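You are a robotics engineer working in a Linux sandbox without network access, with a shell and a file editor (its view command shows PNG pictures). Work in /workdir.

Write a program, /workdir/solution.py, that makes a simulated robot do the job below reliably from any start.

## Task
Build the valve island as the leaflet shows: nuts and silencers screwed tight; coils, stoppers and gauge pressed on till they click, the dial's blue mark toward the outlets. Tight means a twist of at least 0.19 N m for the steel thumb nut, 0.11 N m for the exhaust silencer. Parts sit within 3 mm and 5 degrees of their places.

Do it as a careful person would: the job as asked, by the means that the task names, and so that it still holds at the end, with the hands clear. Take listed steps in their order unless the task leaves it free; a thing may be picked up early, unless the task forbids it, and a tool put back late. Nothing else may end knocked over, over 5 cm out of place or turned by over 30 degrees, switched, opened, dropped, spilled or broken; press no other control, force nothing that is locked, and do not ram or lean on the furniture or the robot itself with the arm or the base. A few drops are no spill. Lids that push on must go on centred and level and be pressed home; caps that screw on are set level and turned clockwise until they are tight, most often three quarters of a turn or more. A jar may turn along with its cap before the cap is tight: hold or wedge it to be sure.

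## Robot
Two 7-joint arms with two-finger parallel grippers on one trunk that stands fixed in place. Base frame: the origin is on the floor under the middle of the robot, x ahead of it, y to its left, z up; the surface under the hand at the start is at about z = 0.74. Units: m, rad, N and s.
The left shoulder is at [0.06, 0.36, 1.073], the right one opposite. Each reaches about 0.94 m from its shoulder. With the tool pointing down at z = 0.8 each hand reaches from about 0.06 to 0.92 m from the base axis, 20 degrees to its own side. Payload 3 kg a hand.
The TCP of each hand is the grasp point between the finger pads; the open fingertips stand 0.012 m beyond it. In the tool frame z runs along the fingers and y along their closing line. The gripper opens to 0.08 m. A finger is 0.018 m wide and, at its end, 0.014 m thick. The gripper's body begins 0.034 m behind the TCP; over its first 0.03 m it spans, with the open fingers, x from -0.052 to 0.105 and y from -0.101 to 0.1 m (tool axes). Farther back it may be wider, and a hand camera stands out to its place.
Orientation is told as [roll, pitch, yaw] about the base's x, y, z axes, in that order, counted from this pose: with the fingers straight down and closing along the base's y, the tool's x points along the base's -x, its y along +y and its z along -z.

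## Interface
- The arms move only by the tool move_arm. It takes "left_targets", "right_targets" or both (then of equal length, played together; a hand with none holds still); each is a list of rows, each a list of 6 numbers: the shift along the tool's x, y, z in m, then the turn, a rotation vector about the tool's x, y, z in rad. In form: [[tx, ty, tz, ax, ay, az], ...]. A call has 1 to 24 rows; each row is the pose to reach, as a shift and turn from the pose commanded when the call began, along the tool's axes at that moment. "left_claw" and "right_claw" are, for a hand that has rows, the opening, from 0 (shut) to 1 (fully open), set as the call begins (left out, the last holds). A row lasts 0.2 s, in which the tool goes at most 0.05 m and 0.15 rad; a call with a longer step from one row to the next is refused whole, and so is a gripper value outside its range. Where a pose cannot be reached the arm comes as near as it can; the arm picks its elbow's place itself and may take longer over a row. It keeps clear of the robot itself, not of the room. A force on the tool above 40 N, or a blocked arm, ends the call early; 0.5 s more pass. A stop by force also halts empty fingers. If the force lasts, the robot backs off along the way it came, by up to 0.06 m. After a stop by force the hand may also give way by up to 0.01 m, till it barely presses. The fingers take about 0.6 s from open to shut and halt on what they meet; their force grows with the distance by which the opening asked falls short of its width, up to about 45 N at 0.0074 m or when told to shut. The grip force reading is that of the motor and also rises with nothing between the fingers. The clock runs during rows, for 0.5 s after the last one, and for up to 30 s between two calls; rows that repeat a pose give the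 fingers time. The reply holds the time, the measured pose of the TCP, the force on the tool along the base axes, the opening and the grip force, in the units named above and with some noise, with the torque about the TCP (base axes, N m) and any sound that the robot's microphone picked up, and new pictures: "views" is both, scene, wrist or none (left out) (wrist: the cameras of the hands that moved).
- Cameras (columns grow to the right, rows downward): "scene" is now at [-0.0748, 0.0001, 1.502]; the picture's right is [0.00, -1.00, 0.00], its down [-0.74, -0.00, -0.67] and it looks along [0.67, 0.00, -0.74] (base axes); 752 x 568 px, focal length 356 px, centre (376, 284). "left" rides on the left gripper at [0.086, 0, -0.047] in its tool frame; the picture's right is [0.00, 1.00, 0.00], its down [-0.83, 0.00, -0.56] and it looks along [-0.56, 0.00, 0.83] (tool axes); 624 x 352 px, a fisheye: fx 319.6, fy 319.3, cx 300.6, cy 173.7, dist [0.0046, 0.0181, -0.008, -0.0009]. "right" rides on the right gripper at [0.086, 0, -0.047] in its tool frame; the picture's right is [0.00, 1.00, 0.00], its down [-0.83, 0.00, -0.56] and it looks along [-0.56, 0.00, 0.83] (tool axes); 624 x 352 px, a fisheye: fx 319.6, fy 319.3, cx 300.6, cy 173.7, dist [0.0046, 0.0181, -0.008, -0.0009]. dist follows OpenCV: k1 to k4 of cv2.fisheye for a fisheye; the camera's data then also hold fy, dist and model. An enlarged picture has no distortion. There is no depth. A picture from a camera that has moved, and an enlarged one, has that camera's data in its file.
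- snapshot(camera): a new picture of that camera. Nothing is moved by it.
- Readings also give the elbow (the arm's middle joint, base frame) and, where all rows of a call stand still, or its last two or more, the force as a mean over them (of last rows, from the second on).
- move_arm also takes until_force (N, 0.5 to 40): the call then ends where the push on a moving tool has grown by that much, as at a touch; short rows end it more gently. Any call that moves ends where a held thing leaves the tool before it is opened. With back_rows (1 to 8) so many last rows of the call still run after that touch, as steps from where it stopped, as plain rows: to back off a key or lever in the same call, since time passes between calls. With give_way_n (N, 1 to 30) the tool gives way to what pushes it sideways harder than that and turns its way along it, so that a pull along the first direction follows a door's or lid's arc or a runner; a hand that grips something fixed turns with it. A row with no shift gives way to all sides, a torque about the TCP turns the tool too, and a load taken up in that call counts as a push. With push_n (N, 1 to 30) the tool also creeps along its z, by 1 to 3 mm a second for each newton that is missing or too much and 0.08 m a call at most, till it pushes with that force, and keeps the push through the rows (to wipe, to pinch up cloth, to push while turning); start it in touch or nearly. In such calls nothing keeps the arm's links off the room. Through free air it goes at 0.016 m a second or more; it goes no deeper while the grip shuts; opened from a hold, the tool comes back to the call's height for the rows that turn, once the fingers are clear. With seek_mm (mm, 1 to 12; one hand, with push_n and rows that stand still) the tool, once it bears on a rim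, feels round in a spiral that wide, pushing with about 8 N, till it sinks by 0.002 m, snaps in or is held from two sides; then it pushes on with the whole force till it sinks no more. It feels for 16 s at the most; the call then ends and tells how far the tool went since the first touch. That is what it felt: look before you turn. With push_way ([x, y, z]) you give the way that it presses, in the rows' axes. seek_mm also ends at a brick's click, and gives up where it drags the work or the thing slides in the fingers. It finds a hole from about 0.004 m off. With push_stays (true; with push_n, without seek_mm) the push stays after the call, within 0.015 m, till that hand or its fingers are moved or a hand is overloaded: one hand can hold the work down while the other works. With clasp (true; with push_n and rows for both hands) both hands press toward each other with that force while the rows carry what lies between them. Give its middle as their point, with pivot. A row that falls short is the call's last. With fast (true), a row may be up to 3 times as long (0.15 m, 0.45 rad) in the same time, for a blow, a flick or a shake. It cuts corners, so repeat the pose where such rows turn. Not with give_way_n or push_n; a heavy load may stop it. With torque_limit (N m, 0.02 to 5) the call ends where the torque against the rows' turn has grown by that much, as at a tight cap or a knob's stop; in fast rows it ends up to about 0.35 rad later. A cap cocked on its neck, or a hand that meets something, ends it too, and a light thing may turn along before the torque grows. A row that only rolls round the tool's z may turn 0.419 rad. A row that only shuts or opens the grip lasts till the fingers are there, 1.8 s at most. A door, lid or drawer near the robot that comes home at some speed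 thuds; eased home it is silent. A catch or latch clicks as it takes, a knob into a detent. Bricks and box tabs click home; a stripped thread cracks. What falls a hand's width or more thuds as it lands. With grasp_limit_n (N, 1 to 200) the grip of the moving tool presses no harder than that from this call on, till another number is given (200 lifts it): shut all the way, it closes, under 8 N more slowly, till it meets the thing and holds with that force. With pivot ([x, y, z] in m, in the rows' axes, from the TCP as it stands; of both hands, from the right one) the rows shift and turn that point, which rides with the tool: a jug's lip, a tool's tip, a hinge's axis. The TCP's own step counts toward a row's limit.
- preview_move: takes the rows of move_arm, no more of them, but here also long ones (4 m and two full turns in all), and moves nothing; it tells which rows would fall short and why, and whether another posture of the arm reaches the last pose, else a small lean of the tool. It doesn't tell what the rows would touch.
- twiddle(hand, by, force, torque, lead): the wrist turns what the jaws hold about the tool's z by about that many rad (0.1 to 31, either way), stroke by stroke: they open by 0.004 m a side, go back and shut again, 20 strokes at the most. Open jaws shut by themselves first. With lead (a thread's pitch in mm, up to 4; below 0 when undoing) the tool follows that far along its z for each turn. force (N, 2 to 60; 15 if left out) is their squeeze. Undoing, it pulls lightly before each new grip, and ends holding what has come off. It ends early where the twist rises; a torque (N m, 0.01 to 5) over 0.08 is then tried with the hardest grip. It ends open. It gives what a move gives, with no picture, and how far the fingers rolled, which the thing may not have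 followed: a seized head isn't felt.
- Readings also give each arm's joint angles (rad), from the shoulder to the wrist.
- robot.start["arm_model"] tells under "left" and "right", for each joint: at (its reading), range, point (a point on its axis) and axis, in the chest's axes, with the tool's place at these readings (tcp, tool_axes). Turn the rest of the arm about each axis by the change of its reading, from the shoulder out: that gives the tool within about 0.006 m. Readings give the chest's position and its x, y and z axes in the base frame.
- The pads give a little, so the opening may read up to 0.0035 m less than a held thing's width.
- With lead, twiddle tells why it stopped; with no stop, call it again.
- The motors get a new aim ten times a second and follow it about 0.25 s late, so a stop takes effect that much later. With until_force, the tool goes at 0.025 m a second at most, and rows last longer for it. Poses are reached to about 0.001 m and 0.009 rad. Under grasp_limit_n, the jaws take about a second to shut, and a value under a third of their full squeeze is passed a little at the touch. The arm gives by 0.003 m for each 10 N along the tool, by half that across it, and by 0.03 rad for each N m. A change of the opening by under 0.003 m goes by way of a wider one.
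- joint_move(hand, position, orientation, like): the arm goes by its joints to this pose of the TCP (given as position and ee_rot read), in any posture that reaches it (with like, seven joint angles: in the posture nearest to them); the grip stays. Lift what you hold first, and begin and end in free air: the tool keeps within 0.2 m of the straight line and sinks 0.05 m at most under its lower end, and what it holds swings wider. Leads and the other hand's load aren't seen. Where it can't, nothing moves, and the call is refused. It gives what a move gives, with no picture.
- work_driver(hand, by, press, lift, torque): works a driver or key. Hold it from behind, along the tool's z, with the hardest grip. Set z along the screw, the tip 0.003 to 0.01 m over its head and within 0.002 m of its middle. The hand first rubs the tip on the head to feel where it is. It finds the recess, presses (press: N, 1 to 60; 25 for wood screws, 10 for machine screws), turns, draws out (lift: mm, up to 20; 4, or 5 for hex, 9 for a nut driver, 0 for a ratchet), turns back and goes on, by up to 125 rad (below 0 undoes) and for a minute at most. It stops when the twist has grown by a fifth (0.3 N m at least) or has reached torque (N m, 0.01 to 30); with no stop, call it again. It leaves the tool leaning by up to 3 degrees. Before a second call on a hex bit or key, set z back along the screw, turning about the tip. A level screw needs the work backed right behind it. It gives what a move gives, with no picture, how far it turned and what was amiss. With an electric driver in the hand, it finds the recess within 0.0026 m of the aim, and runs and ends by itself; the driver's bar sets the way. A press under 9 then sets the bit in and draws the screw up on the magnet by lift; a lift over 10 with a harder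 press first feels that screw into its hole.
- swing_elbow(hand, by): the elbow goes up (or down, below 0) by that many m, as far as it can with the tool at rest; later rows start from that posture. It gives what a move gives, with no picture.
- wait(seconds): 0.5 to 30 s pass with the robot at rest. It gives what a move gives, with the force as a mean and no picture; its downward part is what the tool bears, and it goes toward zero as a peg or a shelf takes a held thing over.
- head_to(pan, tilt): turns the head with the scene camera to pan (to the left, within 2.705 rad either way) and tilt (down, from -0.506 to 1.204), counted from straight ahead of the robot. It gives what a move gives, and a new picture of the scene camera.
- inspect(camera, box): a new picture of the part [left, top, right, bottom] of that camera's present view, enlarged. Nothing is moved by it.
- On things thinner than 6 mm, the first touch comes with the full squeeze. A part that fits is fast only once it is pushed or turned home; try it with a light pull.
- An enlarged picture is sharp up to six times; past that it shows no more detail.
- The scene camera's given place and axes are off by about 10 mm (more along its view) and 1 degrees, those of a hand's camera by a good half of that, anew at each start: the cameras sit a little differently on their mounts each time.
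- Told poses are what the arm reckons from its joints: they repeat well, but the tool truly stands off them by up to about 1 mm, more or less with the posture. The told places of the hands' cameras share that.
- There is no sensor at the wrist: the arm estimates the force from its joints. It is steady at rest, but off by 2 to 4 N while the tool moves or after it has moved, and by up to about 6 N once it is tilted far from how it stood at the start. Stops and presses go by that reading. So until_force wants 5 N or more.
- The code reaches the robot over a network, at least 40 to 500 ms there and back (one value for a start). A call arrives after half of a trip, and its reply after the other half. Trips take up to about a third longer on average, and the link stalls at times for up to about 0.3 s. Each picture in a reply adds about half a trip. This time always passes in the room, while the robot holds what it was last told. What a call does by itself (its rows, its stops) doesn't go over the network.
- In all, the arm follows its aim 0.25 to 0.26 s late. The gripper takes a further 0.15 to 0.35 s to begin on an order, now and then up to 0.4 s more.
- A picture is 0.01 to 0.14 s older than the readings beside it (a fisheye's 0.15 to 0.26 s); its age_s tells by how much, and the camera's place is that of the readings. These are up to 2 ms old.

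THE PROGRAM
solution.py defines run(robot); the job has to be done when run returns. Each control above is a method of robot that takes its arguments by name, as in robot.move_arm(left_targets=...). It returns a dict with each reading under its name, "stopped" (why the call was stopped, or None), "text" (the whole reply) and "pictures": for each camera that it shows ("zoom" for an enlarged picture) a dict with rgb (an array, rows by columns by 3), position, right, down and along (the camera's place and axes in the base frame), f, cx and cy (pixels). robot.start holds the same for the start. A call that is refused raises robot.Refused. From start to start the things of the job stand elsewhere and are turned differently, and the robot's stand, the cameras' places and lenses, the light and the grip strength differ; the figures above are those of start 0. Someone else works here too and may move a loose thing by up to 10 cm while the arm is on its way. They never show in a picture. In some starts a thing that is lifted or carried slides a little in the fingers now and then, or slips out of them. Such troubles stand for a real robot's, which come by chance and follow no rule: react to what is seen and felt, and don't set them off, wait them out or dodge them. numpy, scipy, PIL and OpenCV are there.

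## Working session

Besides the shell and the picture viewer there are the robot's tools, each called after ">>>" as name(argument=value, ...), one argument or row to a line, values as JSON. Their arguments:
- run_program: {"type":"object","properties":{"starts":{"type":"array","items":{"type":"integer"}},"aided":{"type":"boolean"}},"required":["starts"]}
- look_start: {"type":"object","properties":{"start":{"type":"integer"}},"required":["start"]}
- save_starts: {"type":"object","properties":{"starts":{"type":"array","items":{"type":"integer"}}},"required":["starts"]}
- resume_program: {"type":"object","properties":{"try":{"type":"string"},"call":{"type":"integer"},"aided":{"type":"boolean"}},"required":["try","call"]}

Start 0 reads:
clock: 0.0
left_position: [0.504, 0.3616, 1.0719]
left_ee_rot: [0.0, 0.0, 0.0]
left_contact_force: [0.0, 0.0, 0.0]
left_torque: [0.0, 0.0, 0.0]
left_width: 0.0799
left_grasp_force: 0.1
left_joint angles: [0.012, -0.309, -0.014, 2.403, -0.005, 1.047, 0.0]
left_elbow: [0.042, 0.3612, 1.3989]
right_position: [0.5588, -0.1789, 1.0724]
right_ee_rot: [-0.002, 0.002, 0.0]
right_contact_force: [0.0, 0.0, 0.0]
right_torque: [0.0, 0.0, 0.0]
right_width: 0.0799
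right_grasp_force: 0.0
right_joint angles: [0.246, -0.049, 0.101, 2.124, 0.005, 1.068, 0.346]
right_elbow: [0.1221, -0.3361, 1.3929]
chest position: [0.0, 0.0001, 1.073]
chest axes: [[1.0, 0.0004, 0.0], [-0.0004, 1.0, 0.0], [0.0, 0.0, 1.0]]
head pan, tilt: [0.0, 0.834]
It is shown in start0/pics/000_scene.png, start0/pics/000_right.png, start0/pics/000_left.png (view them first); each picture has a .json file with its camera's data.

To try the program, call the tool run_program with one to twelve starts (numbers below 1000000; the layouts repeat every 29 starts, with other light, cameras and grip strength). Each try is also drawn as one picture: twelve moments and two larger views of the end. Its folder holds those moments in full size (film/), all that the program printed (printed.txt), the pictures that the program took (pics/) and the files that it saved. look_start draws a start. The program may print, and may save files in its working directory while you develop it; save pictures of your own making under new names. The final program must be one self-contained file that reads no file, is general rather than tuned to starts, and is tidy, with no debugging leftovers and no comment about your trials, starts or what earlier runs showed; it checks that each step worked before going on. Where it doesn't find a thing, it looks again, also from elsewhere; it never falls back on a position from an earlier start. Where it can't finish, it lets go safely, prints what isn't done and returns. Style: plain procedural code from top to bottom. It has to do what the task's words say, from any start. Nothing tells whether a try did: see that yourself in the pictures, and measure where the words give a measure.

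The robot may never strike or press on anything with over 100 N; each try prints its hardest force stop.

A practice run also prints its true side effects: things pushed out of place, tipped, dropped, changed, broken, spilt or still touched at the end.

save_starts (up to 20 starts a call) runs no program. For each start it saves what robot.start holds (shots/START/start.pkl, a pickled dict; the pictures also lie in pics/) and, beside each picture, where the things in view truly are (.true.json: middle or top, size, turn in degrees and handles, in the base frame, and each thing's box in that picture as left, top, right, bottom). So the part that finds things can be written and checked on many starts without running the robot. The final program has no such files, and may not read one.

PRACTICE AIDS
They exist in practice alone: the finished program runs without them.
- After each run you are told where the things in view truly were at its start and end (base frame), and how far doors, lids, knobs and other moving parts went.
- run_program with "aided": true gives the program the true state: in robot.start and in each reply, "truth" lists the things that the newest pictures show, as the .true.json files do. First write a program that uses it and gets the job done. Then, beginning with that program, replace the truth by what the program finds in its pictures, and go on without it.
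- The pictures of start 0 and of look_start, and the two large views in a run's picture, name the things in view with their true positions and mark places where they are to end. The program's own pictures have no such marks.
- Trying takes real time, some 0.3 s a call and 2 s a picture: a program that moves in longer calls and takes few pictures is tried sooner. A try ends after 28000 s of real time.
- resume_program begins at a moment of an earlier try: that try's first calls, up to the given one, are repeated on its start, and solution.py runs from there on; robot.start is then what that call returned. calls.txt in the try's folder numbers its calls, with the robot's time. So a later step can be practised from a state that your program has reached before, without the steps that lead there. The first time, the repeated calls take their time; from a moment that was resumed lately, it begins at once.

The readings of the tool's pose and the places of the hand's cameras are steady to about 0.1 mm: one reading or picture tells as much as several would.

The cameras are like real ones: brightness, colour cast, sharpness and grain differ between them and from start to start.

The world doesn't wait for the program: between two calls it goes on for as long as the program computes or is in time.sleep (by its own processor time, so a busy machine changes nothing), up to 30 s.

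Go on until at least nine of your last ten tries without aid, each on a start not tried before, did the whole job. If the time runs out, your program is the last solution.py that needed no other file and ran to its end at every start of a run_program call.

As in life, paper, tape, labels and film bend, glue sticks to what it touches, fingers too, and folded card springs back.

```bash
cd /workdir; ls -laR . | head -50; cat start0/pics/*.json; nproc; free -g; python3 -c "import cv2, scipy, numpy; print(cv2.__version__, scipy.__version__, numpy.__version__)"
```

```text
.:
total 16
drwxr-xr-x  4 agent agent 4096 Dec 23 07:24 .
drwxr-xr-x 22 root  root  4096 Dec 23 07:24 ..
drwxr-xr-x  2 agent agent 4096 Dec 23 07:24 pics
drwxr-xr-x  3 agent agent 4096 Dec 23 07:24 start0

./pics:
total 8
drwxr-xr-x 2 agent agent 4096 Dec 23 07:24 .
drwxr-xr-x 4 agent agent 4096 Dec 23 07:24 ..

./start0:
total 12
drwxr-xr-x 3 agent agent 4096 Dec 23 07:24 .
drwxr-xr-x 4 agent agent 4096 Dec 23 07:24 ..
drwxr-xr-x 2 agent agent 4096 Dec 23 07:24 pics

./start0/pics:
total 1244
drwxr-xr-x 2 agent agent   4096 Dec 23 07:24 .
drwxr-xr-x 3 agent agent   4096 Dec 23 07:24 ..
-rw-r--r-- 1 agent agent    272 Jan  1  1970 000_left.json
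-rw-r--r-- 1 agent agent 313783 Jan  1  1970 000_left.png
-rw-r--r-- 1 agent agent    269 Jan  1  1970 000_right.json
-rw-r--r-- 1 agent agent 281434 Jan  1  1970 000_right.png
-rw-r--r-- 1 agent agent    195 Jan  1  1970 000_scene.json
-rw-r--r-- 1 agent agent 651997 Jan  1  1970 000_scene.png
{"position": [0.4179, 0.362, 1.1179], "right": [-0.0007, 1.0, -0.0014], "down": [0.8275, 0.0014, 0.5615], "along": [0.5615, -0.0008, -0.8275], "f": 319.6, "cx": 300.6, "cy": 173.7, "fy": 319.3, "dist": [0.0046, 0.0181, -0.008, -0.0009], "model": "fisheye", "age_s": 0.237}{"position": [0.4732, -0.1796, 1.12], "right": [0.0003, 1.0, -0.0019], "down": [0.8278, 0.0008, 0.561], "along": [0.561, -0.0018, -0.8278], "f": 319.6, "cx": 300.6, "cy": 173.7, "fy": 319.3, "dist": [0.0046, 0.0181, -0.008, -0.0009], "model": "fisheye", "age_s": 0.167}{"position": [-0.0748, 0.0001, 1.502], "right": [0.0011, -1.0, 0.0], "down": [-0.7402, -0.0008, -0.6723], "along": [0.6723, 0.0007, -0.7402], "f": 355.6, "cx": 376.0, "cy": 284.0, "age_s": 0.051}2
               total        used        free      shared  buff/cache   available
Mem:               3           0           3           0           0           3
Swap:              0           0           0
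4.12.0 1.16.1 2.3.5
```

View /workdir/start0/pics/000_scene.png

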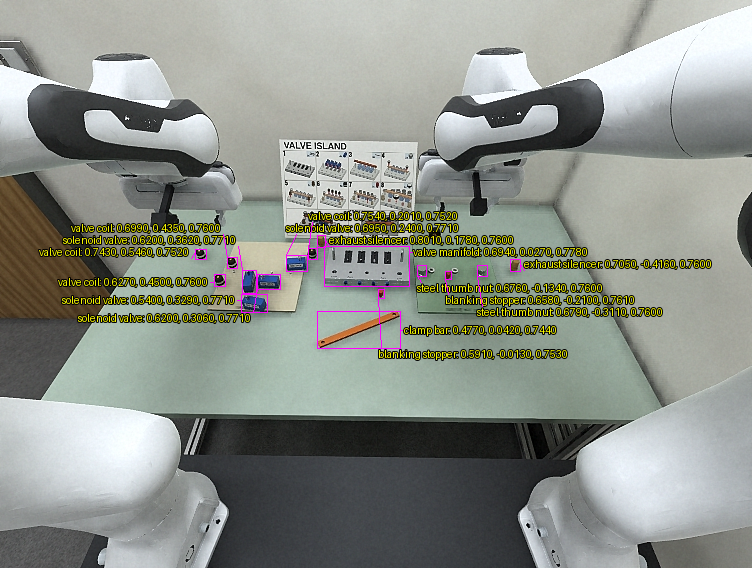

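View /workdir/start0/pics/000_right.png

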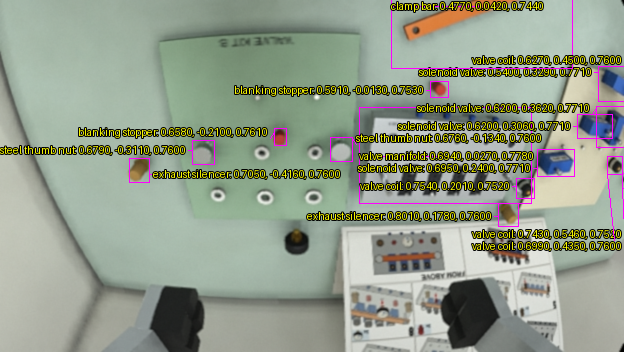

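View /workdir/start0/pics/000_left.png

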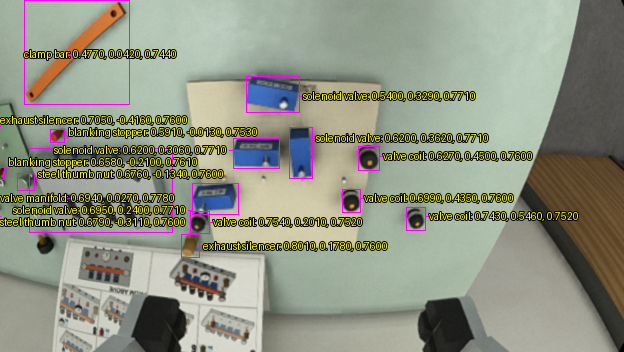

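>>> save_starts(
  starts=[0,1,2,3,4,5,6,7,8,9,10,11,12,13,14,15,16,17,18,19],
)

```text
shots/0: start.pkl, pics/000_scene.true.json, pics/000_right.true.json, pics/000_left.true.json
shots/1: start.pkl, pics/000_scene.true.json, pics/000_right.true.json, pics/000_left.true.json
shots/2: start.pkl, pics/000_scene.true.json, pics/000_right.true.json, pics/000_left.true.json
shots/3: start.pkl, pics/000_scene.true.json, pics/000_right.true.json, pics/000_left.true.json
shots/4: start.pkl, pics/000_scene.true.json, pics/000_right.true.json, pics/000_left.true.json
shots/5: start.pkl, pics/000_scene.true.json, pics/000_right.true.json, pics/000_left.true.json
shots/6: start.pkl, pics/000_scene.true.json, pics/000_right.true.json, pics/000_left.true.json
shots/7: start.pkl, pics/000_scene.true.json, pics/000_right.true.json, pics/000_left.true.json
shots/8: start.pkl, pics/000_scene.true.json, pics/000_right.true.json, pics/000_left.true.json
shots/9: start.pkl, pics/000_scene.true.json, pics/000_right.true.json, pics/000_left.true.json
shots/10: start.pkl, pics/000_scene.true.json, pics/000_right.true.json, pics/000_left.true.json
shots/11: start.pkl, pics/000_scene.true.json, pics/000_right.true.json, pics/000_left.true.json
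shots/12: start.pkl, pics/000_scene.true.json, pics/000_right.true.json, pics/000_left.true.json
shots/13: start.pkl, pics/000_scene.true.json, pics/000_right.true.json, pics/000_left.true.json
shots/14: start.pkl, pics/000_scene.true.json, pics/000_right.true.json, pics/000_left.true.json
shots/15: start.pkl, pics/000_scene.true.json, pics/000_right.true.json, pics/000_left.true.json
shots/16: start.pkl, pics/000_scene.true.json, pics/000_right.true.json, pics/000_left.true.json
shots/17: start.pkl, pics/000_scene.true.json, pics/000_right.true.json, pics/000_left.true.json
shots/18: start.pkl, pics/000_scene.true.json, pics/000_right.true.json, pics/000_left.true.json
shots/19: start.pkl, pics/000_scene.true.json, pics/000_right.true.json, pics/000_left.true.json
```

>>> look_start(
  start=1,
)

```text
clock: 0.0
left_position: [0.5564, 0.2073, 1.0088]
left_ee_rot: [0.0, -0.002, 0.002]
left_contact_force: [0.0, 0.0, 0.0]
left_torque: [0.0, 0.0, 0.0]
left_width: 0.08
left_grasp_force: 0.1
left_joint angles: [0.22, -0.01, 0.079, 2.253, 0.0, 0.899, 0.3]
left_elbow: [0.1351, 0.3359, 1.39]
right_position: [0.6065, -0.1755, 1.0891]
right_ee_rot: [-0.002, 0.0, 0.003]
right_contact_force: [0.0, 0.0, 0.0]
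right_torque: [0.0, 0.0, 0.0]
right_width: 0.08
right_grasp_force: 0.1
right_joint angles: [0.241, 0.075, 0.087, 1.929, -0.009, 1.14, 0.328]
right_elbow: [0.161, -0.3278, 1.3818]
chest position: [0.0, -0.0, 1.0731]
chest axes: [[1.0, 0.0004, 0.0], [-0.0004, 1.0, 0.0], [0.0, 0.0, 1.0]]
head pan, tilt: [0.098, 0.803]
pictures: runs/002_start1/pics/000_scene.png, runs/002_start1/pics/000_right.png, runs/002_start1/pics/000_left.png
```

```bash
cd /workdir; ls; ls shots/0 shots/0/pics; cat shots/0/pics/000_scene.true.json; python3 -c "
import pickle
d=pickle.load(open('shots/0/start.pkl','rb'))
for k,v in d.items():
    if k!='pictures': print(k, v)
    else:
        for c,p in v.items(): print(c, {a:(b if a!='rgb' else b.shape) for a,b in p.items()})
"
```

```text
pics
runs
shots
start0
shots/0:
pics
start.pkl

shots/0/pics:
000_left.json
000_left.png
000_left.true.json
000_right.json
000_right.png
000_right.true.json
000_scene.json
000_scene.png
000_scene.true.json
{"time_s": 0.0, "things": [{"name": "valve manifold", "centre": [0.694, 0.027, 0.778], "size": [0.244, 0.137, 0.076], "yaw": -91.0, "tilt": 0, "foot_top_z": [0.74, 0.816], "box": [324, 246, 409, 286]}, {"name": "solenoid valve", "centre": [0.62, 0.306, 0.771], "size": [0.024, 0.056, 0.046], "yaw": -1.0, "tilt": 0, "foot_top_z": [0.748, 0.794], "box": [257, 274, 280, 289]}, {"name": "solenoid valve", "centre": [0.54, 0.329, 0.771], "size": [0.024, 0.056, 0.046], "yaw": -11.0, "tilt": 0, "foot_top_z": [0.748, 0.794], "box": [241, 294, 267, 312]}, {"name": "solenoid valve", "centre": [0.62, 0.362, 0.771], "size": [0.024, 0.056, 0.046], "yaw": -85.0, "tilt": 0, "foot_top_z": [0.748, 0.794], "box": [242, 270, 256, 293]}, {"name": "solenoid valve", "centre": [0.695, 0.24, 0.771], "size": [0.024, 0.056, 0.046], "yaw":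 -173.0, "tilt": 0, "foot_top_z": [0.748, 0.794], "box": [286, 255, 307, 271]}, {"name": "clamp bar", "centre": [0.477, 0.042, 0.744], "size": [0.228, 0.018, 0.008], "yaw": 117.0, "tilt": 0, "foot_top_z": [0.74, 0.748], "box": [317, 311, 400, 348]}, {"name": "valve coil", "centre": [0.754, 0.201, 0.752], "size": [0.024, 0.024, 0.025], "yaw": 121.0, "tilt": 0, "foot_top_z": [0.74, 0.765], "box": [308, 248, 317, 259]}, {"name": "valve coil", "centre": [0.743, 0.546, 0.752], "size": [0.024, 0.024, 0.025], "yaw": 166.0, "tilt": 0, "foot_top_z": [0.74, 0.765], "box": [195, 249, 206, 259]}, {"name": "valve coil", "centre": [0.699, 0.435, 0.76], "size": [0.024, 0.024, 0.025], "yaw": -98.0, "tilt": 0, "foot_top_z": [0.748, 0.773], "box": [227, 257, 237, 268]}, {"name": "valve coil", "centre": [0.627, 0.45, 0.76], "size": [0.024, 0.024, 0.025], "yaw": 40.0, "tilt": 0, "foot_top_z": [0.748, 0.773], "box": [214, 274, 225, 286]}, {"name": "steel thumb nut", "centre": [0.676, -0.134, 0.76], "size": [0.026, 0.026, 0.025], "yaw": -58.0, "tilt": 0, "foot_top_z": [0.748, 0.773], "box": [417, 265, 426, 276]}, {"name": "exhaust silencer", "centre": [0.801, 0.178, 0.76], "size": [0.022, 0.025, 0.04], "yaw": 7.0, "tilt": 0, "foot_top_z": [0.74, 0.78], "box": [317, 235, 325, 247]}, {"name": "blanking stopper", "centre": [0.658, -0.21, 0.761], "size": [0.015, 0.015, 0.026], "yaw": 6.0, "tilt": 0, "foot_top_z": [0.748, 0.774], "box": [445, 271, 451, 279]}, {"name": "steel thumb nut", "centre": [0.679, -0.311, 0.76], "size": [0.026, 0.026, 0.025], "yaw": -171.0, "tilt": 0, "foot_top_z": [0.748, 0.773], "box": [477, 265, 487, 276]}, {"name": "exhaust silencer", "centre": [0.705, -0.416, 0.76], "size": [0.022, 0.025, 0.04], "yaw": 15.0, "tilt": 0, "foot_top_z": [0.74, 0.78], "box": [510, 259, 520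, 271]}, {"name": "blanking stopper", "centre": [0.591, -0.013, 0.753], "size": [0.015, 0.015, 0.026], "yaw": 7.0, "tilt": 0, "foot_top_z": [0.74, 0.766], "box": [378, 289, 384, 298]}]}stopped None
text clock: 0.0
left_position: [0.504, 0.3616, 1.0719]
left_ee_rot: [0.0, 0.0, 0.0]
left_contact_force: [0.0, 0.0, 0.0]
left_torque: [0.0, 0.0, 0.0]
left_width: 0.0799
left_grasp_force: 0.1
left_joint angles: [0.012, -0.309, -0.014, 2.403, -0.005, 1.047, 0.0]
left_elbow: [0.042, 0.3612, 1.3989]
right_position: [0.5588, -0.1789, 1.0724]
right_ee_rot: [-0.002, 0.002, 0.0]
right_contact_force: [0.0, 0.0, 0.0]
right_torque: [0.0, 0.0, 0.0]
right_width: 0.0799
right_grasp_force: 0.0
right_joint angles: [0.246, -0.049, 0.101, 2.124, 0.005, 1.068, 0.346]
right_elbow: [0.1221, -0.3361, 1.3929]
chest position: [0.0, 0.0001, 1.073]
chest axes: [[1.0, 0.0004, 0.0], [-0.0004, 1.0, 0.0], [0.0, 0.0, 1.0]]
head pan, tilt: [0.0, 0.834]
clock 0.0
left_position [0.504, 0.3616, 1.0719]
left_ee_rot [0.0, 0.0, 0.0]
left_contact_force [0.0, 0.0, 0.0]
left_torque [0.0, 0.0, 0.0]
left_width 0.0799
left_grasp_force 0.1
left_joint angles [0.012, -0.309, -0.014, 2.403, -0.005, 1.047, 0.0]
left_elbow [0.042, 0.3612, 1.3989]
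right_position [0.5588, -0.1789, 1.0724]
right_ee_rot [-0.002, 0.002, 0.0]
right_contact_force [0.0, 0.0, 0.0]
right_torque [0.0, 0.0, 0.0]
right_width 0.0799
right_grasp_force 0.0
right_joint angles [0.246, -0.049, 0.101, 2.124, 0.005, 1.068, 0.346]
right_elbow [0.1221, -0.3361, 1.3929]
chest position [0.0, 0.0001, 1.073]
chest axes [[1.0, 0.0004, 0.0], [-0.0004, 1.0, 0.0], [0.0, 0.0, 1.0]]
head pan, tilt [0.0, 0.834]
scene {'position': array([-7.480e-02,  1.000e-04,  1.502e+00]), 'right': array([ 0.0011, -1.    ,  0.    ]), 'down': array([-0.7402, -0.0008, -0.6723]), 'along': array([ 6.723e-01,  7.000e-04, -7.402e-01]), 'f': 355.6, 'cx': 376.0, 'cy': 284.0, 'age_s': 0.051, 'rgb': (568, 752, 3)}
right {'position': array([ 0.4732, -0.1796,  1.12  ]), 'right': array([ 3.0e-04,  1.0e+00, -1.9e-03]), 'down': array([8.278e-01, 8.000e-04, 5.610e-01]), 'along': array([ 0.561 , -0.0018, -0.8278]), 'f': 319.6, 'cx': 300.6, 'cy': 173.7, 'fy': 319.3, 'dist': array([ 0.0046,  0.0181, -0.008 , -0.0009]), 'model': 'fisheye', 'age_s': 0.167, 'rgb': (352, 624, 3)}
left {'position': array([0.4179, 0.362 , 1.1179]), 'right': array([-7.0e-04,  1.0e+00, -1.4e-03]), 'down': array([0.8275, 0.0014, 0.5615]), 'along': array([ 5.615e-01, -8.000e-04, -8.275e-01]), 'f': 319.6, 'cx': 300.6, 'cy': 173.7, 'fy': 319.3, 'dist': array([ 0.0046,  0.0181, -0.008 , -0.0009]), 'model': 'fisheye', 'age_s': 0.237, 'rgb': (352, 624, 3)}
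arm_model {'left': {'at': [0.01134, -0.30962, -0.01379, 2.40349, -0.00436, 1.0479, 0.0007], 'range': [[-2.86234, 2.86234], [-1.72788, 1.72788], [-2.86234, 2.86234], [0.10472, 3.03687], [-2.86234, 2.86234], [-0.57596, 3.12414], [-3.64774, 2.07694]], 'point': [[0.06, 0.36, 0.0], [0.06, 0.36, 0.0], [-0.0363, 0.3611, 0.301], [0.0423, 0.3613, 0.3261], [0.4162, 0.3615, 0.2057], [0.4162, 0.3615, 0.2057], [0.5041, 0.3614, 0.0987]], 'axis': [[0.0, 0.0, -1.0], [0.0114, 0.9999, 0.0], [0.3046, -0.0035, -0.9525], [-0.0017, 1.0, -0.0042], [-0.8662, 0.0006, 0.4997], [0.0005, 1.0, -0.0004], [0.0003, 0.0004, 1.0]], 'slides': [False, False, False, False, False, False, False], 'tcp': [0.5041, 0.3613, -0.0013], 'tool_axes': [[-1.0, -0.0002, 0.0003], [-0.0002, 1.0, -0.0004], [-0.0003, -0.0004, -1.0]]}, 'right': {'at': [0.24574, -0.04974, 0.10088, 2.12424, 0.00506, 1.06832, 0.34488], 'range': [[-2.86234, 2.86234], [-1.72788, 1.72788], [-2.86234, 2.86234], [0.10472, 3.03687], [-2.86234, 2.86234], [-0.57596, 3.12414], [-3.64774, 2.07694]], 'point': [[0.06, -0.36, 0.0], [0.06, -0.36, 0.0], [0.0448, -0.3638, 0.3156], [0.1223, -0.3358, 0.3197], [0.4762, -0.2086, 0.2065], [0.4762, -0.2086, 0.2065], [0.5589, -0.179, 0.0994]], 'axis': [[0.0, 0.0, 1.0], [-0.2433, 0.9699, 0.0], [-0.0482, -0.0121, 0.9988], [-0.3396, 0.9406, -0.005], [0.8245, 0.2951, -0.4828], [-0.3373, 0.9414, -0.0005], [-0.0012, -0.001, -1.0]], 'slides': [False, False, False, False, False, False, False], 'tcp': [0.5588, -0.1791, -0.0006], 'tool_axes': [[-1.0, 0.0008, 0.0012], [0.0008, 1.0, -0.001], [-0.0012, -0.001, -1.0]]}}
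```

View /workdir/runs/002_start1/pics/000_scene.png

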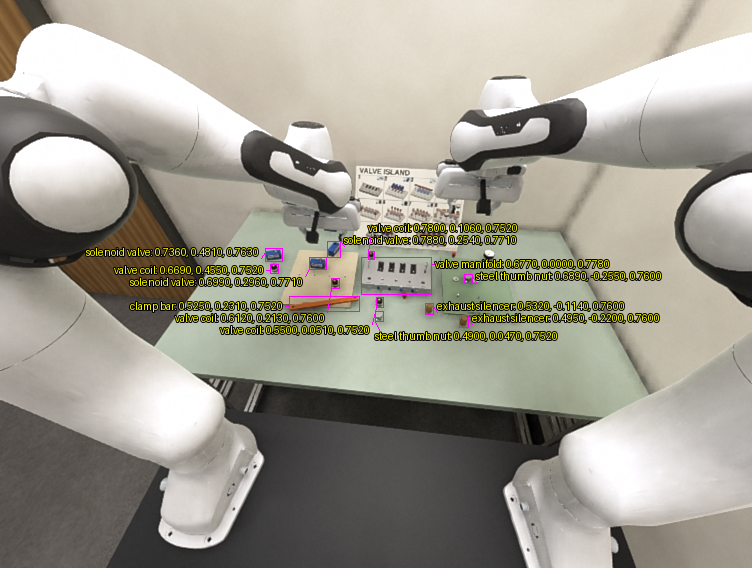

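```bash
cd /workdir; cat > solution.py <<'EOF'
import numpy as np
from PIL import Image
def run(robot):
    n=0
    def z(cam, box):
        r=robot.inspect(camera=cam, box=box)
        p=r['pictures']['zoom']
        print(box, {k:(v if k!='rgb' else v.shape) for k,v in p.items()})
        print(r['text'])
    z('scene',[272,132,428,245])
    z('scene',[275,135,355,195])
    z('scene',[345,135,425,195])
    z('scene',[275,175,355,240])
    z('scene',[345,175,425,240])
    z('scene',[310,225,425,305])
    z('scene',[190,230,325,320])
    z('scene',[405,230,530,320])
    z('right',[340,220,570,352])
    z('right',[340,90,540,220])
    z('right',[120,100,360,270])
    z('left',[180,60,440,270])
EOF
```

```text
(no output)
```

>>> run_program(
  starts=[0],
  aided=true,
)

```text
start 0: the program ran to its end; ended at 6 s after 12 calls; force stops 0; side effects: none; picture: runs/003_start0/film.png
truly, at the start (base frame, m): valve manifold middle [0.694, 0.027, 0.778], turned -91.0 degrees; solenoid valve middle [0.62, 0.306, 0.771], turned -1.0 degrees; solenoid valve middle [0.54, 0.329, 0.771], turned -11.0 degrees; solenoid valve middle [0.62, 0.362, 0.771], turned -85.0 degrees; solenoid valve middle [0.695, 0.24, 0.771], turned -173.0 degrees; clamp bar middle [0.477, 0.042, 0.744], turned 117.0 degrees; valve coil middle [0.754, 0.201, 0.752], turned 121.0 degrees; valve coil middle [0.743, 0.546, 0.752], turned 166.0 degrees; valve coil middle [0.699, 0.435, 0.76], turned -98.0 degrees; valve coil middle [0.627, 0.45, 0.76], turned 40.0 degrees; steel thumb nut middle [0.676, -0.134, 0.76], turned -58.0 degrees; exhaust silencer middle [0.801, 0.178, 0.76], turned 7.0 degrees; blanking stopper middle [0.658, -0.21, 0.761], turned 6.0 degrees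; steel thumb nut middle [0.679, -0.311, 0.76], turned -171.0 degrees; exhaust silencer middle [0.705, -0.416, 0.76], turned 15.0 degrees; blanking stopper middle [0.591, -0.013, 0.753], turned 7.0 degrees
truly, at the end (base frame, m): valve manifold middle [0.694, 0.027, 0.778], turned -91.0 degrees; solenoid valve middle [0.62, 0.306, 0.771], turned -1.0 degrees; solenoid valve middle [0.54, 0.329, 0.771], turned -11.0 degrees; solenoid valve middle [0.62, 0.362, 0.771], turned -85.0 degrees; solenoid valve middle [0.695, 0.24, 0.771], turned -173.0 degrees; clamp bar middle [0.477, 0.042, 0.744], turned 117.0 degrees; valve coil middle [0.754, 0.201, 0.752], turned 121.0 degrees; valve coil middle [0.743, 0.546, 0.752], turned 166.0 degrees; valve coil middle [0.699, 0.435, 0.76], turned -98.0 degrees; valve coil middle [0.627, 0.45, 0.76], turned 40.0 degrees; steel thumb nut middle [0.676, -0.134, 0.76], turned -58.0 degrees; exhaust silencer middle [0.801, 0.178, 0.76], turned 7.0 degrees; blanking stopper middle [0.658, -0.21, 0.761], turned 6.0 degrees; steel thumb nut middle [0.679, -0.311, 0.76], turned -171.0 degrees; exhaust silencer middle [0.705, -0.416, 0.76], turned 15.0 degrees; blanking stopper middle [0.591, -0.013, 0.753], turned 7.0 degrees
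97.4, 'cy': 952.5, 'age_s': 0.019, 'rgb': (568, 752, 3)}
8.74 times; it has an f, cx and cy of its own
[310, 225, 425, 305] {'position': array([-7.480e-02,  1.000e-04,  1.502e+00]), 'right': array([ 7.e-04, -1.e+00,  0.e+00]), 'down': array([-7.402e-01, -5.000e-04, -6.723e-01]), 'along': array([ 6.723e-01,  5.000e-04, -7.402e-01]), 'f': 2325.3, 'cx': 431.6, 'cy': 408.2, 'age_s': 0.032, 'rgb': (568, 752, 3)}
6.54 times; it has an f, cx and cy of its own
[190, 230, 325, 320] {'position': array([-7.480e-02,  1.000e-04,  1.502e+00]), 'right': array([ 7.e-04, -1.e+00,  0.e+00]), 'down': array([-7.402e-01, -5.000e-04, -6.723e-01]), 'along': array([ 6.723e-01,  5.000e-04, -7.402e-01]), 'f': 1980.8, 'cx': 1036.1, 'cy': 334.1, 'age_s': 0.033, 'rgb': (568, 752, 3)}
5.57 times; it has an f, cx and cy of its own
[405, 230, 530, 320] {'position': array([-7.480e-02,  1.000e-04,  1.502e+00]), 'right': array([ 7.e-04, -1.e+00,  0.e+00]), 'down': array([-7.402e-01, -5.000e-04, -6.723e-01]), 'along': array([ 6.723e-01,  5.000e-04, -7.402e-01]), 'f': 2139.2, 'cx': -174.5, 'cy': 338.1, 'age_s': 0.032, 'rgb': (568, 752, 3)}
6.02 times; it has an f, cx and cy of its own
[340, 220, 570, 352] {'position': array([ 0.4732, -0.1796,  1.12  ]), 'right': array([ 3.0e-04,  1.0e+00, -1.9e-03]), 'down': array([8.278e-01, 8.000e-04, 5.610e-01]), 'along': array([ 0.561 , -0.0018, -0.8278]), 'f': 535.1, 'cx': -66.9, 'cy': 43.8, 'age_s': 0.176, 'rgb': (624, 624, 3)}
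1.67 times; it has an f, cx and cy of its own
[340, 90, 540, 220] {'position': array([ 0.4732, -0.1796,  1.12  ]), 'right': array([ 3.0e-04,  1.0e+00, -1.9e-03]), 'down': array([8.278e-01, 8.000e-04, 5.610e-01]), 'along': array([ 0.561 , -0.0018, -0.8278]), 'f': 757.8, 'cx': -94.3, 'cy': 369.4, 'age_s': 0.168, 'rgb': (624, 624, 3)}
2.37 times; it has an f, cx and cy of its own
[120, 100, 360, 270] {'position': array([ 0.4732, -0.1796,  1.12  ]), 'right': array([ 4.0e-04,  1.0e+00, -1.9e-03]), 'down': array([8.278e-01, 8.000e-04, 5.610e-01]), 'along': array([ 0.561 , -0.0018, -0.8278]), 'f': 736.3, 'cx': 481.1, 'cy': 280.2, 'age_s': 0.164, 'rgb': (624, 624, 3)}
2.30 times; it has an f, cx and cy of its own
[180, 60, 440, 270] {'position': array([0.418 , 0.3618, 1.1178]), 'right': array([-7.0e-04,  1.0e+00, -1.4e-03]), 'down': array([0.8275, 0.0014, 0.5615]), 'along': array([ 5.615e-01, -8.000e-04, -8.275e-01]), 'f': 692.4, 'cx': 286.6, 'cy': 334.4, 'age_s': 0.24, 'rgb': (624, 624, 3)}
2.17 times; it has an f, cx and cy of its own
```

```bash
cd /workdir; ls -R runs/003_start0; cat runs/003_start0/calls.txt
```

```text
runs/003_start0:
calls.txt
film
film.png
pics
printed.txt
solution.py

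runs/003_start0/film:
00_0s.png
01_0s.png
02_0s.png
03_5s.png
04_5s.png
05_5s.png
06_5s.png
07_5s.png
08_5s.png
09_6s.png
10_6s.png
11_6s.png

runs/003_start0/pics:
000_left.json
000_left.png
000_right.json
000_right.png
000_scene.json
000_scene.png
001_zoom.json
001_zoom.png
002_zoom.json
002_zoom.png
003_zoom.json
003_zoom.png
004_zoom.json
004_zoom.png
005_zoom.json
005_zoom.png
006_zoom.json
006_zoom.png
007_zoom.json
007_zoom.png
008_zoom.json
008_zoom.png
009_zoom.json
009_zoom.png
010_zoom.json
010_zoom.png
011_zoom.json
011_zoom.png
013_zoom.json
013_zoom.png
1 0.2 s inspect
2 0.7 s inspect
3 1.2 s inspect
4 1.6 s inspect
5 2.1 s inspect
6 2.6 s inspect
7 3.2 s inspect
8 3.8 s inspect
9 4.3 s inspect
10 4.8 s inspect
11 5.2 s inspect
12 5.7 s inspect
```

View /workdir/runs/003_start0/pics/001_zoom.png

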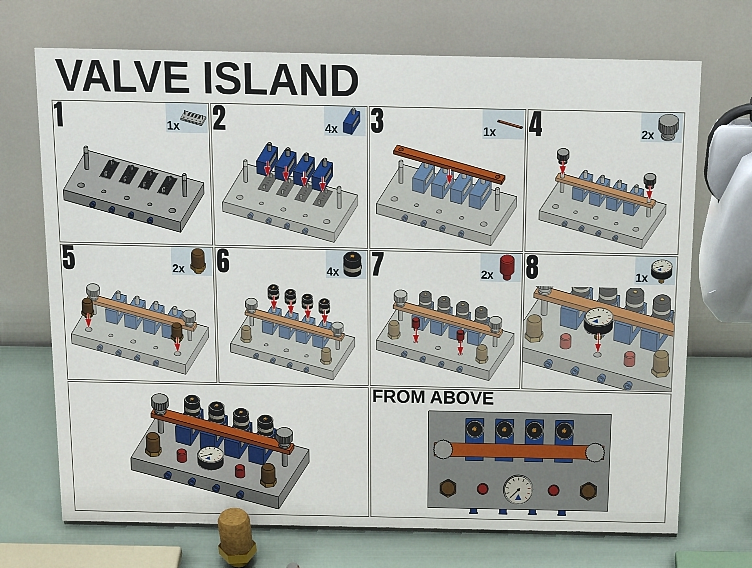

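View /workdir/runs/003_start0/pics/006_zoom.png

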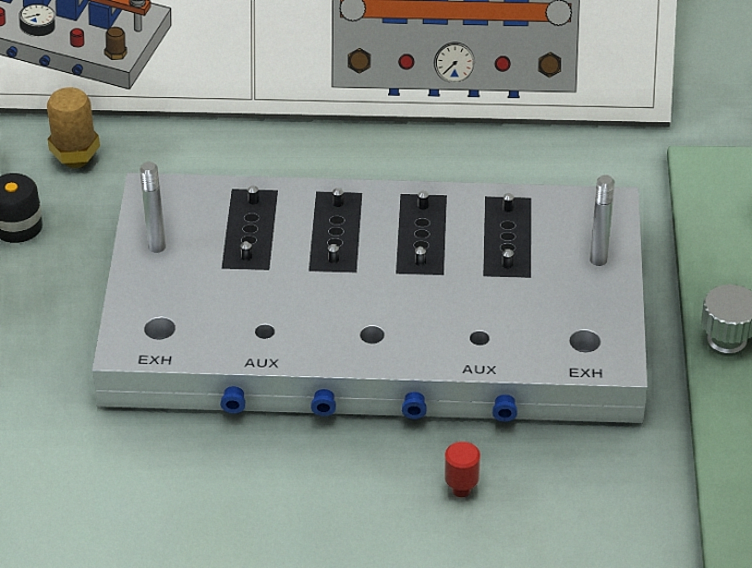

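View /workdir/runs/003_start0/pics/007_zoom.png

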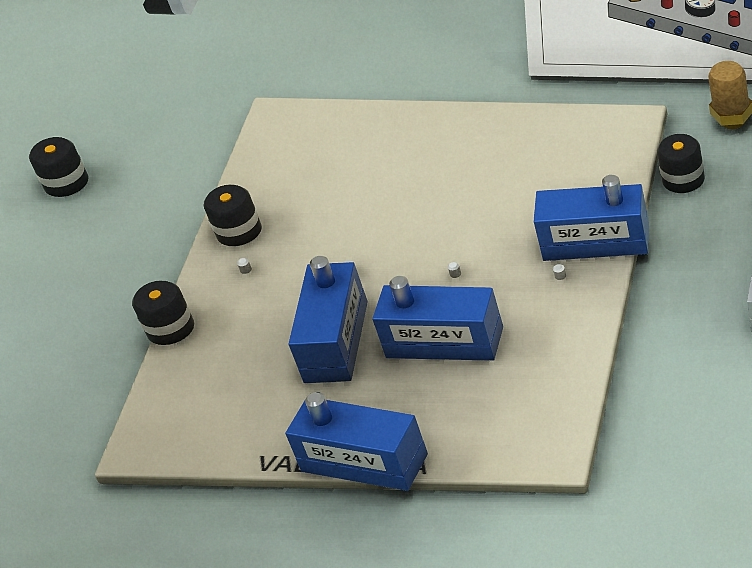

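View /workdir/runs/003_start0/pics/008_zoom.png

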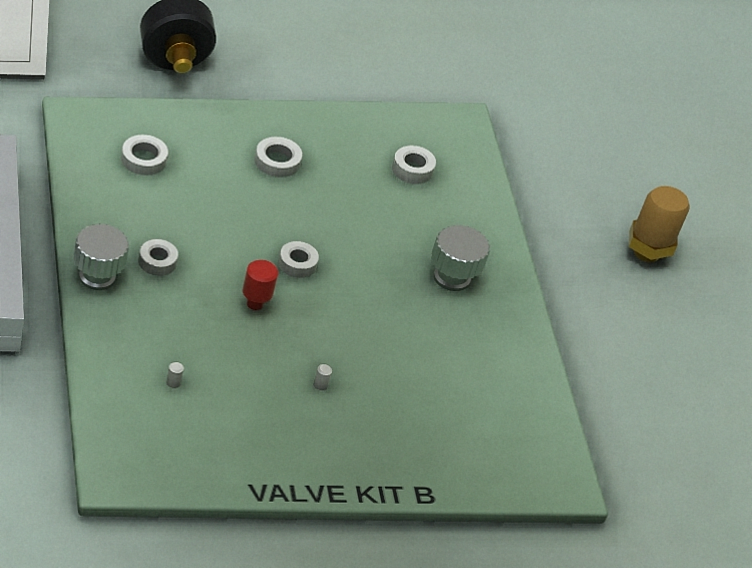

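View /workdir/runs/003_start0/film.png

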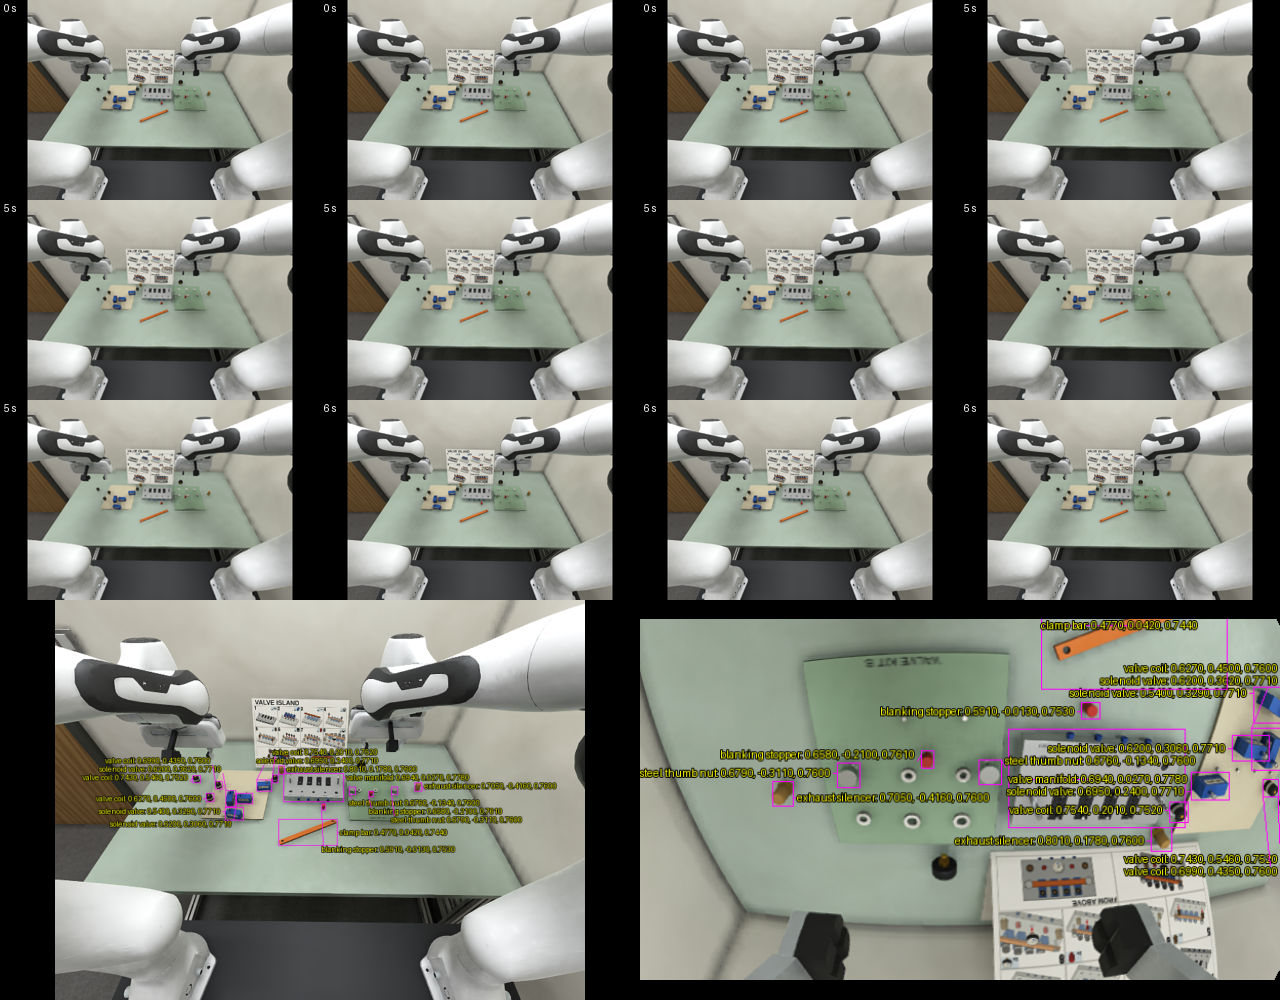

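```bash
cd /workdir; python3 - <<'EOF'
import json
for s in range(20):
    seen={}
    for c in ['scene','left','right']:
        d=json.load(open(f'shots/{s}/pics/000_{c}.true.json'))
        for t in d['things']:
            seen[(t['name'],tuple(t['centre']))]=t
    print('---',s,len(seen))
    for k,t in sorted(seen.items()):
        print('  ',t['name'][:16].ljust(16),t['centre'],t['size'] if t['name'] in('valve manifold','pressure gauge','clamp bar') or t['tilt'] else '',t['yaw'],t['tilt'] or '', {a:b for a,b in t.items() if a not in('name','centre','size','yaw','tilt','foot_top_z','box')} or '') if s<4 or t['tilt'] or 'gauge' in t['name'] or 'manif' in t['name'] or 'bar' in t['name'] else None
EOF
```

```text
--- 0 16
   blanking stopper [0.591, -0.013, 0.753]  7.0  
   blanking stopper [0.658, -0.21, 0.761]  6.0  
   clamp bar        [0.477, 0.042, 0.744] [0.228, 0.018, 0.008] 117.0  
   exhaust silencer [0.705, -0.416, 0.76]  15.0  
   exhaust silencer [0.801, 0.178, 0.76]  7.0  
   solenoid valve   [0.54, 0.329, 0.771]  -11.0  
   solenoid valve   [0.62, 0.306, 0.771]  -1.0  
   solenoid valve   [0.62, 0.362, 0.771]  -85.0  
   solenoid valve   [0.695, 0.24, 0.771]  -173.0  
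   steel thumb nut  [0.676, -0.134, 0.76]  -58.0  
   steel thumb nut  [0.679, -0.311, 0.76]  -171.0  
   valve coil       [0.627, 0.45, 0.76]  40.0  
   valve coil       [0.699, 0.435, 0.76]  -98.0  
   valve coil       [0.743, 0.546, 0.752]  166.0  
   valve coil       [0.754, 0.201, 0.752]  121.0  
   valve manifold   [0.694, 0.027, 0.778] [0.244, 0.137, 0.076] -91.0  
--- 1 16
   blanking stopper [0.584, -0.033, 0.753]  16.0  
   blanking stopper [0.818, -0.217, 0.753]  114.0  
   clamp bar        [0.525, 0.231, 0.752] [0.228, 0.018, 0.008] 107.0  
   exhaust silencer [0.495, -0.22, 0.76]  -168.0  
   exhaust silencer [0.532, -0.114, 0.76]  -6.0  
   solenoid valve   [0.699, 0.296, 0.771]  179.0  
   solenoid valve   [0.736, 0.481, 0.763]  -162.0  
   solenoid valve   [0.788, 0.254, 0.771]  -106.0  
   solenoid valve   [0.943, 0.301, 0.763]  175.0  
   steel thumb nut  [0.49, 0.047, 0.752]  64.0  
   steel thumb nut  [0.689, -0.255, 0.76]  27.0  
   valve coil       [0.55, 0.051, 0.752]  -41.0  
   valve coil       [0.612, 0.213, 0.76]  153.0  
   valve coil       [0.669, 0.455, 0.752]  142.0  
   valve coil       [0.78, 0.106, 0.752]  -68.0  
   valve manifold   [0.677, 0.0, 0.778] [0.244, 0.137, 0.076] -90.0  
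--- 2 16
   blanking stopper [0.506, -0.134, 0.753]  180.0  
   blanking stopper [0.847, -0.391, 0.761]  121.0  
   clamp bar        [0.628, 0.156, 0.752] [0.228, 0.018, 0.008] 8.0  
   exhaust silencer [0.566, -0.183, 0.76]  57.0  
   exhaust silencer [0.829, -0.117, 0.76]  -145.0  
   solenoid valve   [0.596, 0.015, 0.763]  149.0  
   solenoid valve   [0.65, 0.412, 0.763]  -147.0  
   solenoid valve   [0.775, 0.227, 0.771]  -177.0  
   solenoid valve   [0.917, 0.4, 0.763]  57.0  
   steel thumb nut  [0.616, -0.243, 0.76]  115.0  
   steel thumb nut  [0.94, -0.434, 0.752]  45.0  
   valve coil       [0.614, 0.081, 0.752]  -121.0  
   valve coil       [0.803, 0.165, 0.76]  103.0  
   valve coil       [0.825, 0.257, 0.76]  -151.0  
   valve coil       [0.876, 0.25, 0.756] [0.024, 0.024, 0.025] -124.0 26 
   valve manifold   [0.72, -0.068, 0.778] [0.244, 0.137, 0.076] -92.0  
--- 3 16
   blanking stopper [0.553, -0.182, 0.761]  158.0  
   blanking stopper [0.726, -0.1, 0.761]  -53.0  
   clamp bar        [0.561, 0.451, 0.752] [0.228, 0.018, 0.008] -109.0  
   exhaust silencer [0.702, -0.055, 0.76]  0.0  
   exhaust silencer [0.902, -0.188, 0.76]  -164.0  
   solenoid valve   [0.683, 0.42, 0.771]  -158.0  
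   solenoid valve   [0.741, 0.056, 0.763]  141.0  
   solenoid valve   [0.844, 0.394, 0.763]  117.0  
   solenoid valve   [0.855, 0.567, 0.763]  -17.0  
   steel thumb nut  [0.638, -0.101, 0.76]  156.0  
   steel thumb nut  [0.661, -0.254, 0.76]  16.0  
   valve coil       [0.648, 0.104, 0.752]  36.0  
   valve coil       [0.664, 0.506, 0.76]  -127.0  
   valve coil       [0.673, 0.246, 0.752] [0.024, 0.024, 0.025] -176.0 87 
   valve coil       [0.74, 0.324, 0.76]  -155.0  
   valve manifold   [0.502, 0.102, 0.778] [0.244, 0.137, 0.076] -106.0  
--- 4 16
   clamp bar        [0.716, 0.128, 0.744] [0.228, 0.018, 0.008] -174.0  
   solenoid valve   [0.517, 0.169, 0.768] [0.024, 0.056, 0.046] 145.0 13 
   solenoid valve   [0.525, 0.337, 0.77] [0.024, 0.056, 0.046] 105.0 15 
   valve manifold   [0.615, 0.005, 0.778] [0.244, 0.137, 0.076] 8.0  
--- 5 16
   blanking stopper [0.62, -0.356, 0.747] [0.015, 0.015, 0.026] 173.0 90 
   clamp bar        [0.578, 0.333, 0.752] [0.228, 0.018, 0.008] -106.0  
   valve manifold   [0.468, 0.087, 0.778] [0.244, 0.137, 0.076] 160.0  
--- 6 16
   clamp bar        [0.604, 0.329, 0.751] [0.228, 0.018, 0.008] -97.0 3 
   valve manifold   [0.519, -0.097, 0.778] [0.244, 0.137, 0.076] -153.0  
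--- 7 16
   clamp bar        [0.873, 0.368, 0.744] [0.228, 0.018, 0.008] -6.0  
   exhaust silencer [0.467, -0.262, 0.751] [0.022, 0.025, 0.04] 12.0 91 
   solenoid valve   [0.829, 0.22, 0.768] [0.024, 0.056, 0.046] 140.0 12 
   valve manifold   [0.47, -0.092, 0.778] [0.244, 0.137, 0.076] -4.0  
--- 8 16
   clamp bar        [0.531, 0.236, 0.752] [0.228, 0.018, 0.008] -171.0 4 
   valve manifold   [0.675, -0.121, 0.778] [0.244, 0.137, 0.076] -89.0  
--- 9 16
   clamp bar        [0.491, 0.361, 0.744] [0.228, 0.018, 0.008] 75.0  
   valve manifold   [0.56, 0.022, 0.778] [0.244, 0.137, 0.076] -172.0  
--- 10 16
   clamp bar        [0.642, 0.235, 0.752] [0.228, 0.018, 0.008] -90.0  
   solenoid valve   [0.73, 0.085, 0.752] [0.024, 0.056, 0.046] -74.0 90 
   valve coil       [0.79, 0.37, 0.756] [0.024, 0.024, 0.025] 122.0 23 
   valve manifold   [0.747, -0.071, 0.778] [0.244, 0.137, 0.076] -90.0  
--- 11 16
   clamp bar        [0.592, 0.285, 0.752] [0.228, 0.018, 0.008] -90.0  
   valve manifold   [0.578, -0.048, 0.778] [0.244, 0.137, 0.076] -17.0  
--- 12 16
   clamp bar        [0.844, 0.566, 0.744] [0.228, 0.018, 0.008] 172.0  
   solenoid valve   [0.895, 0.488, 0.767] [0.024, 0.056, 0.046] -104.0 9 
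   valve coil       [0.632, 0.538, 0.752] [0.024, 0.024, 0.025] -3.0 87 
   valve manifold   [0.728, 0.1, 0.778] [0.244, 0.137, 0.076] -90.0  
--- 13 16
   clamp bar        [0.605, 0.302, 0.752] [0.228, 0.018, 0.008] -79.0  
   exhaust silencer [0.472, -0.196, 0.751] [0.022, 0.025, 0.04] 8.0 91 
   solenoid valve   [0.525, 0.299, 0.77] [0.024, 0.056, 0.046] 98.0 15 
   solenoid valve   [0.83, 0.3, 0.768] [0.024, 0.056, 0.046] 113.0 10 
   valve manifold   [0.657, 0.029, 0.778] [0.244, 0.137, 0.076] -22.0  
--- 14 16
   clamp bar        [0.499, 0.08, 0.75] [0.228, 0.018, 0.008] 8.0 3 
   valve manifold   [0.683, -0.121, 0.778] [0.244, 0.137, 0.076] -90.0  
--- 15 16
   clamp bar        [0.54, 0.329, 0.752] [0.228, 0.018, 0.008] 30.0  
   solenoid valve   [0.787, 0.427, 0.768] [0.024, 0.056, 0.046] 37.0 10 
   valve manifold   [0.478, -0.025, 0.778] [0.244, 0.137, 0.076] 176.0  
--- 16 16
   clamp bar        [0.543, 0.343, 0.752] [0.228, 0.018, 0.008] -144.0  
   steel thumb nut  [0.869, -0.259, 0.752] [0.026, 0.026, 0.025] 44.0 180 
   valve manifold   [0.677, 0.0, 0.778] [0.244, 0.137, 0.076] -90.0  
--- 17 16
   clamp bar        [0.641, 0.306, 0.752] [0.228, 0.018, 0.008] 91.0  
   valve coil       [0.843, 0.381, 0.752] [0.024, 0.024, 0.025] -91.0 87 
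   valve manifold   [0.562, 0.022, 0.778] [0.244, 0.137, 0.076] -144.0  
--- 18 16
   clamp bar        [0.605, 0.297, 0.752] [0.228, 0.018, 0.008] -104.0  
   valve coil       [0.798, 0.48, 0.752] [0.024, 0.024, 0.025] -174.0 90 
   valve manifold   [0.677, 0.05, 0.778] [0.244, 0.137, 0.076] -90.0  
--- 19 16
   clamp bar        [0.564, 0.241, 0.752] [0.228, 0.018, 0.008] -71.0  
   valve manifold   [0.678, -0.1, 0.778] [0.244, 0.137, 0.076] -90.0  
```

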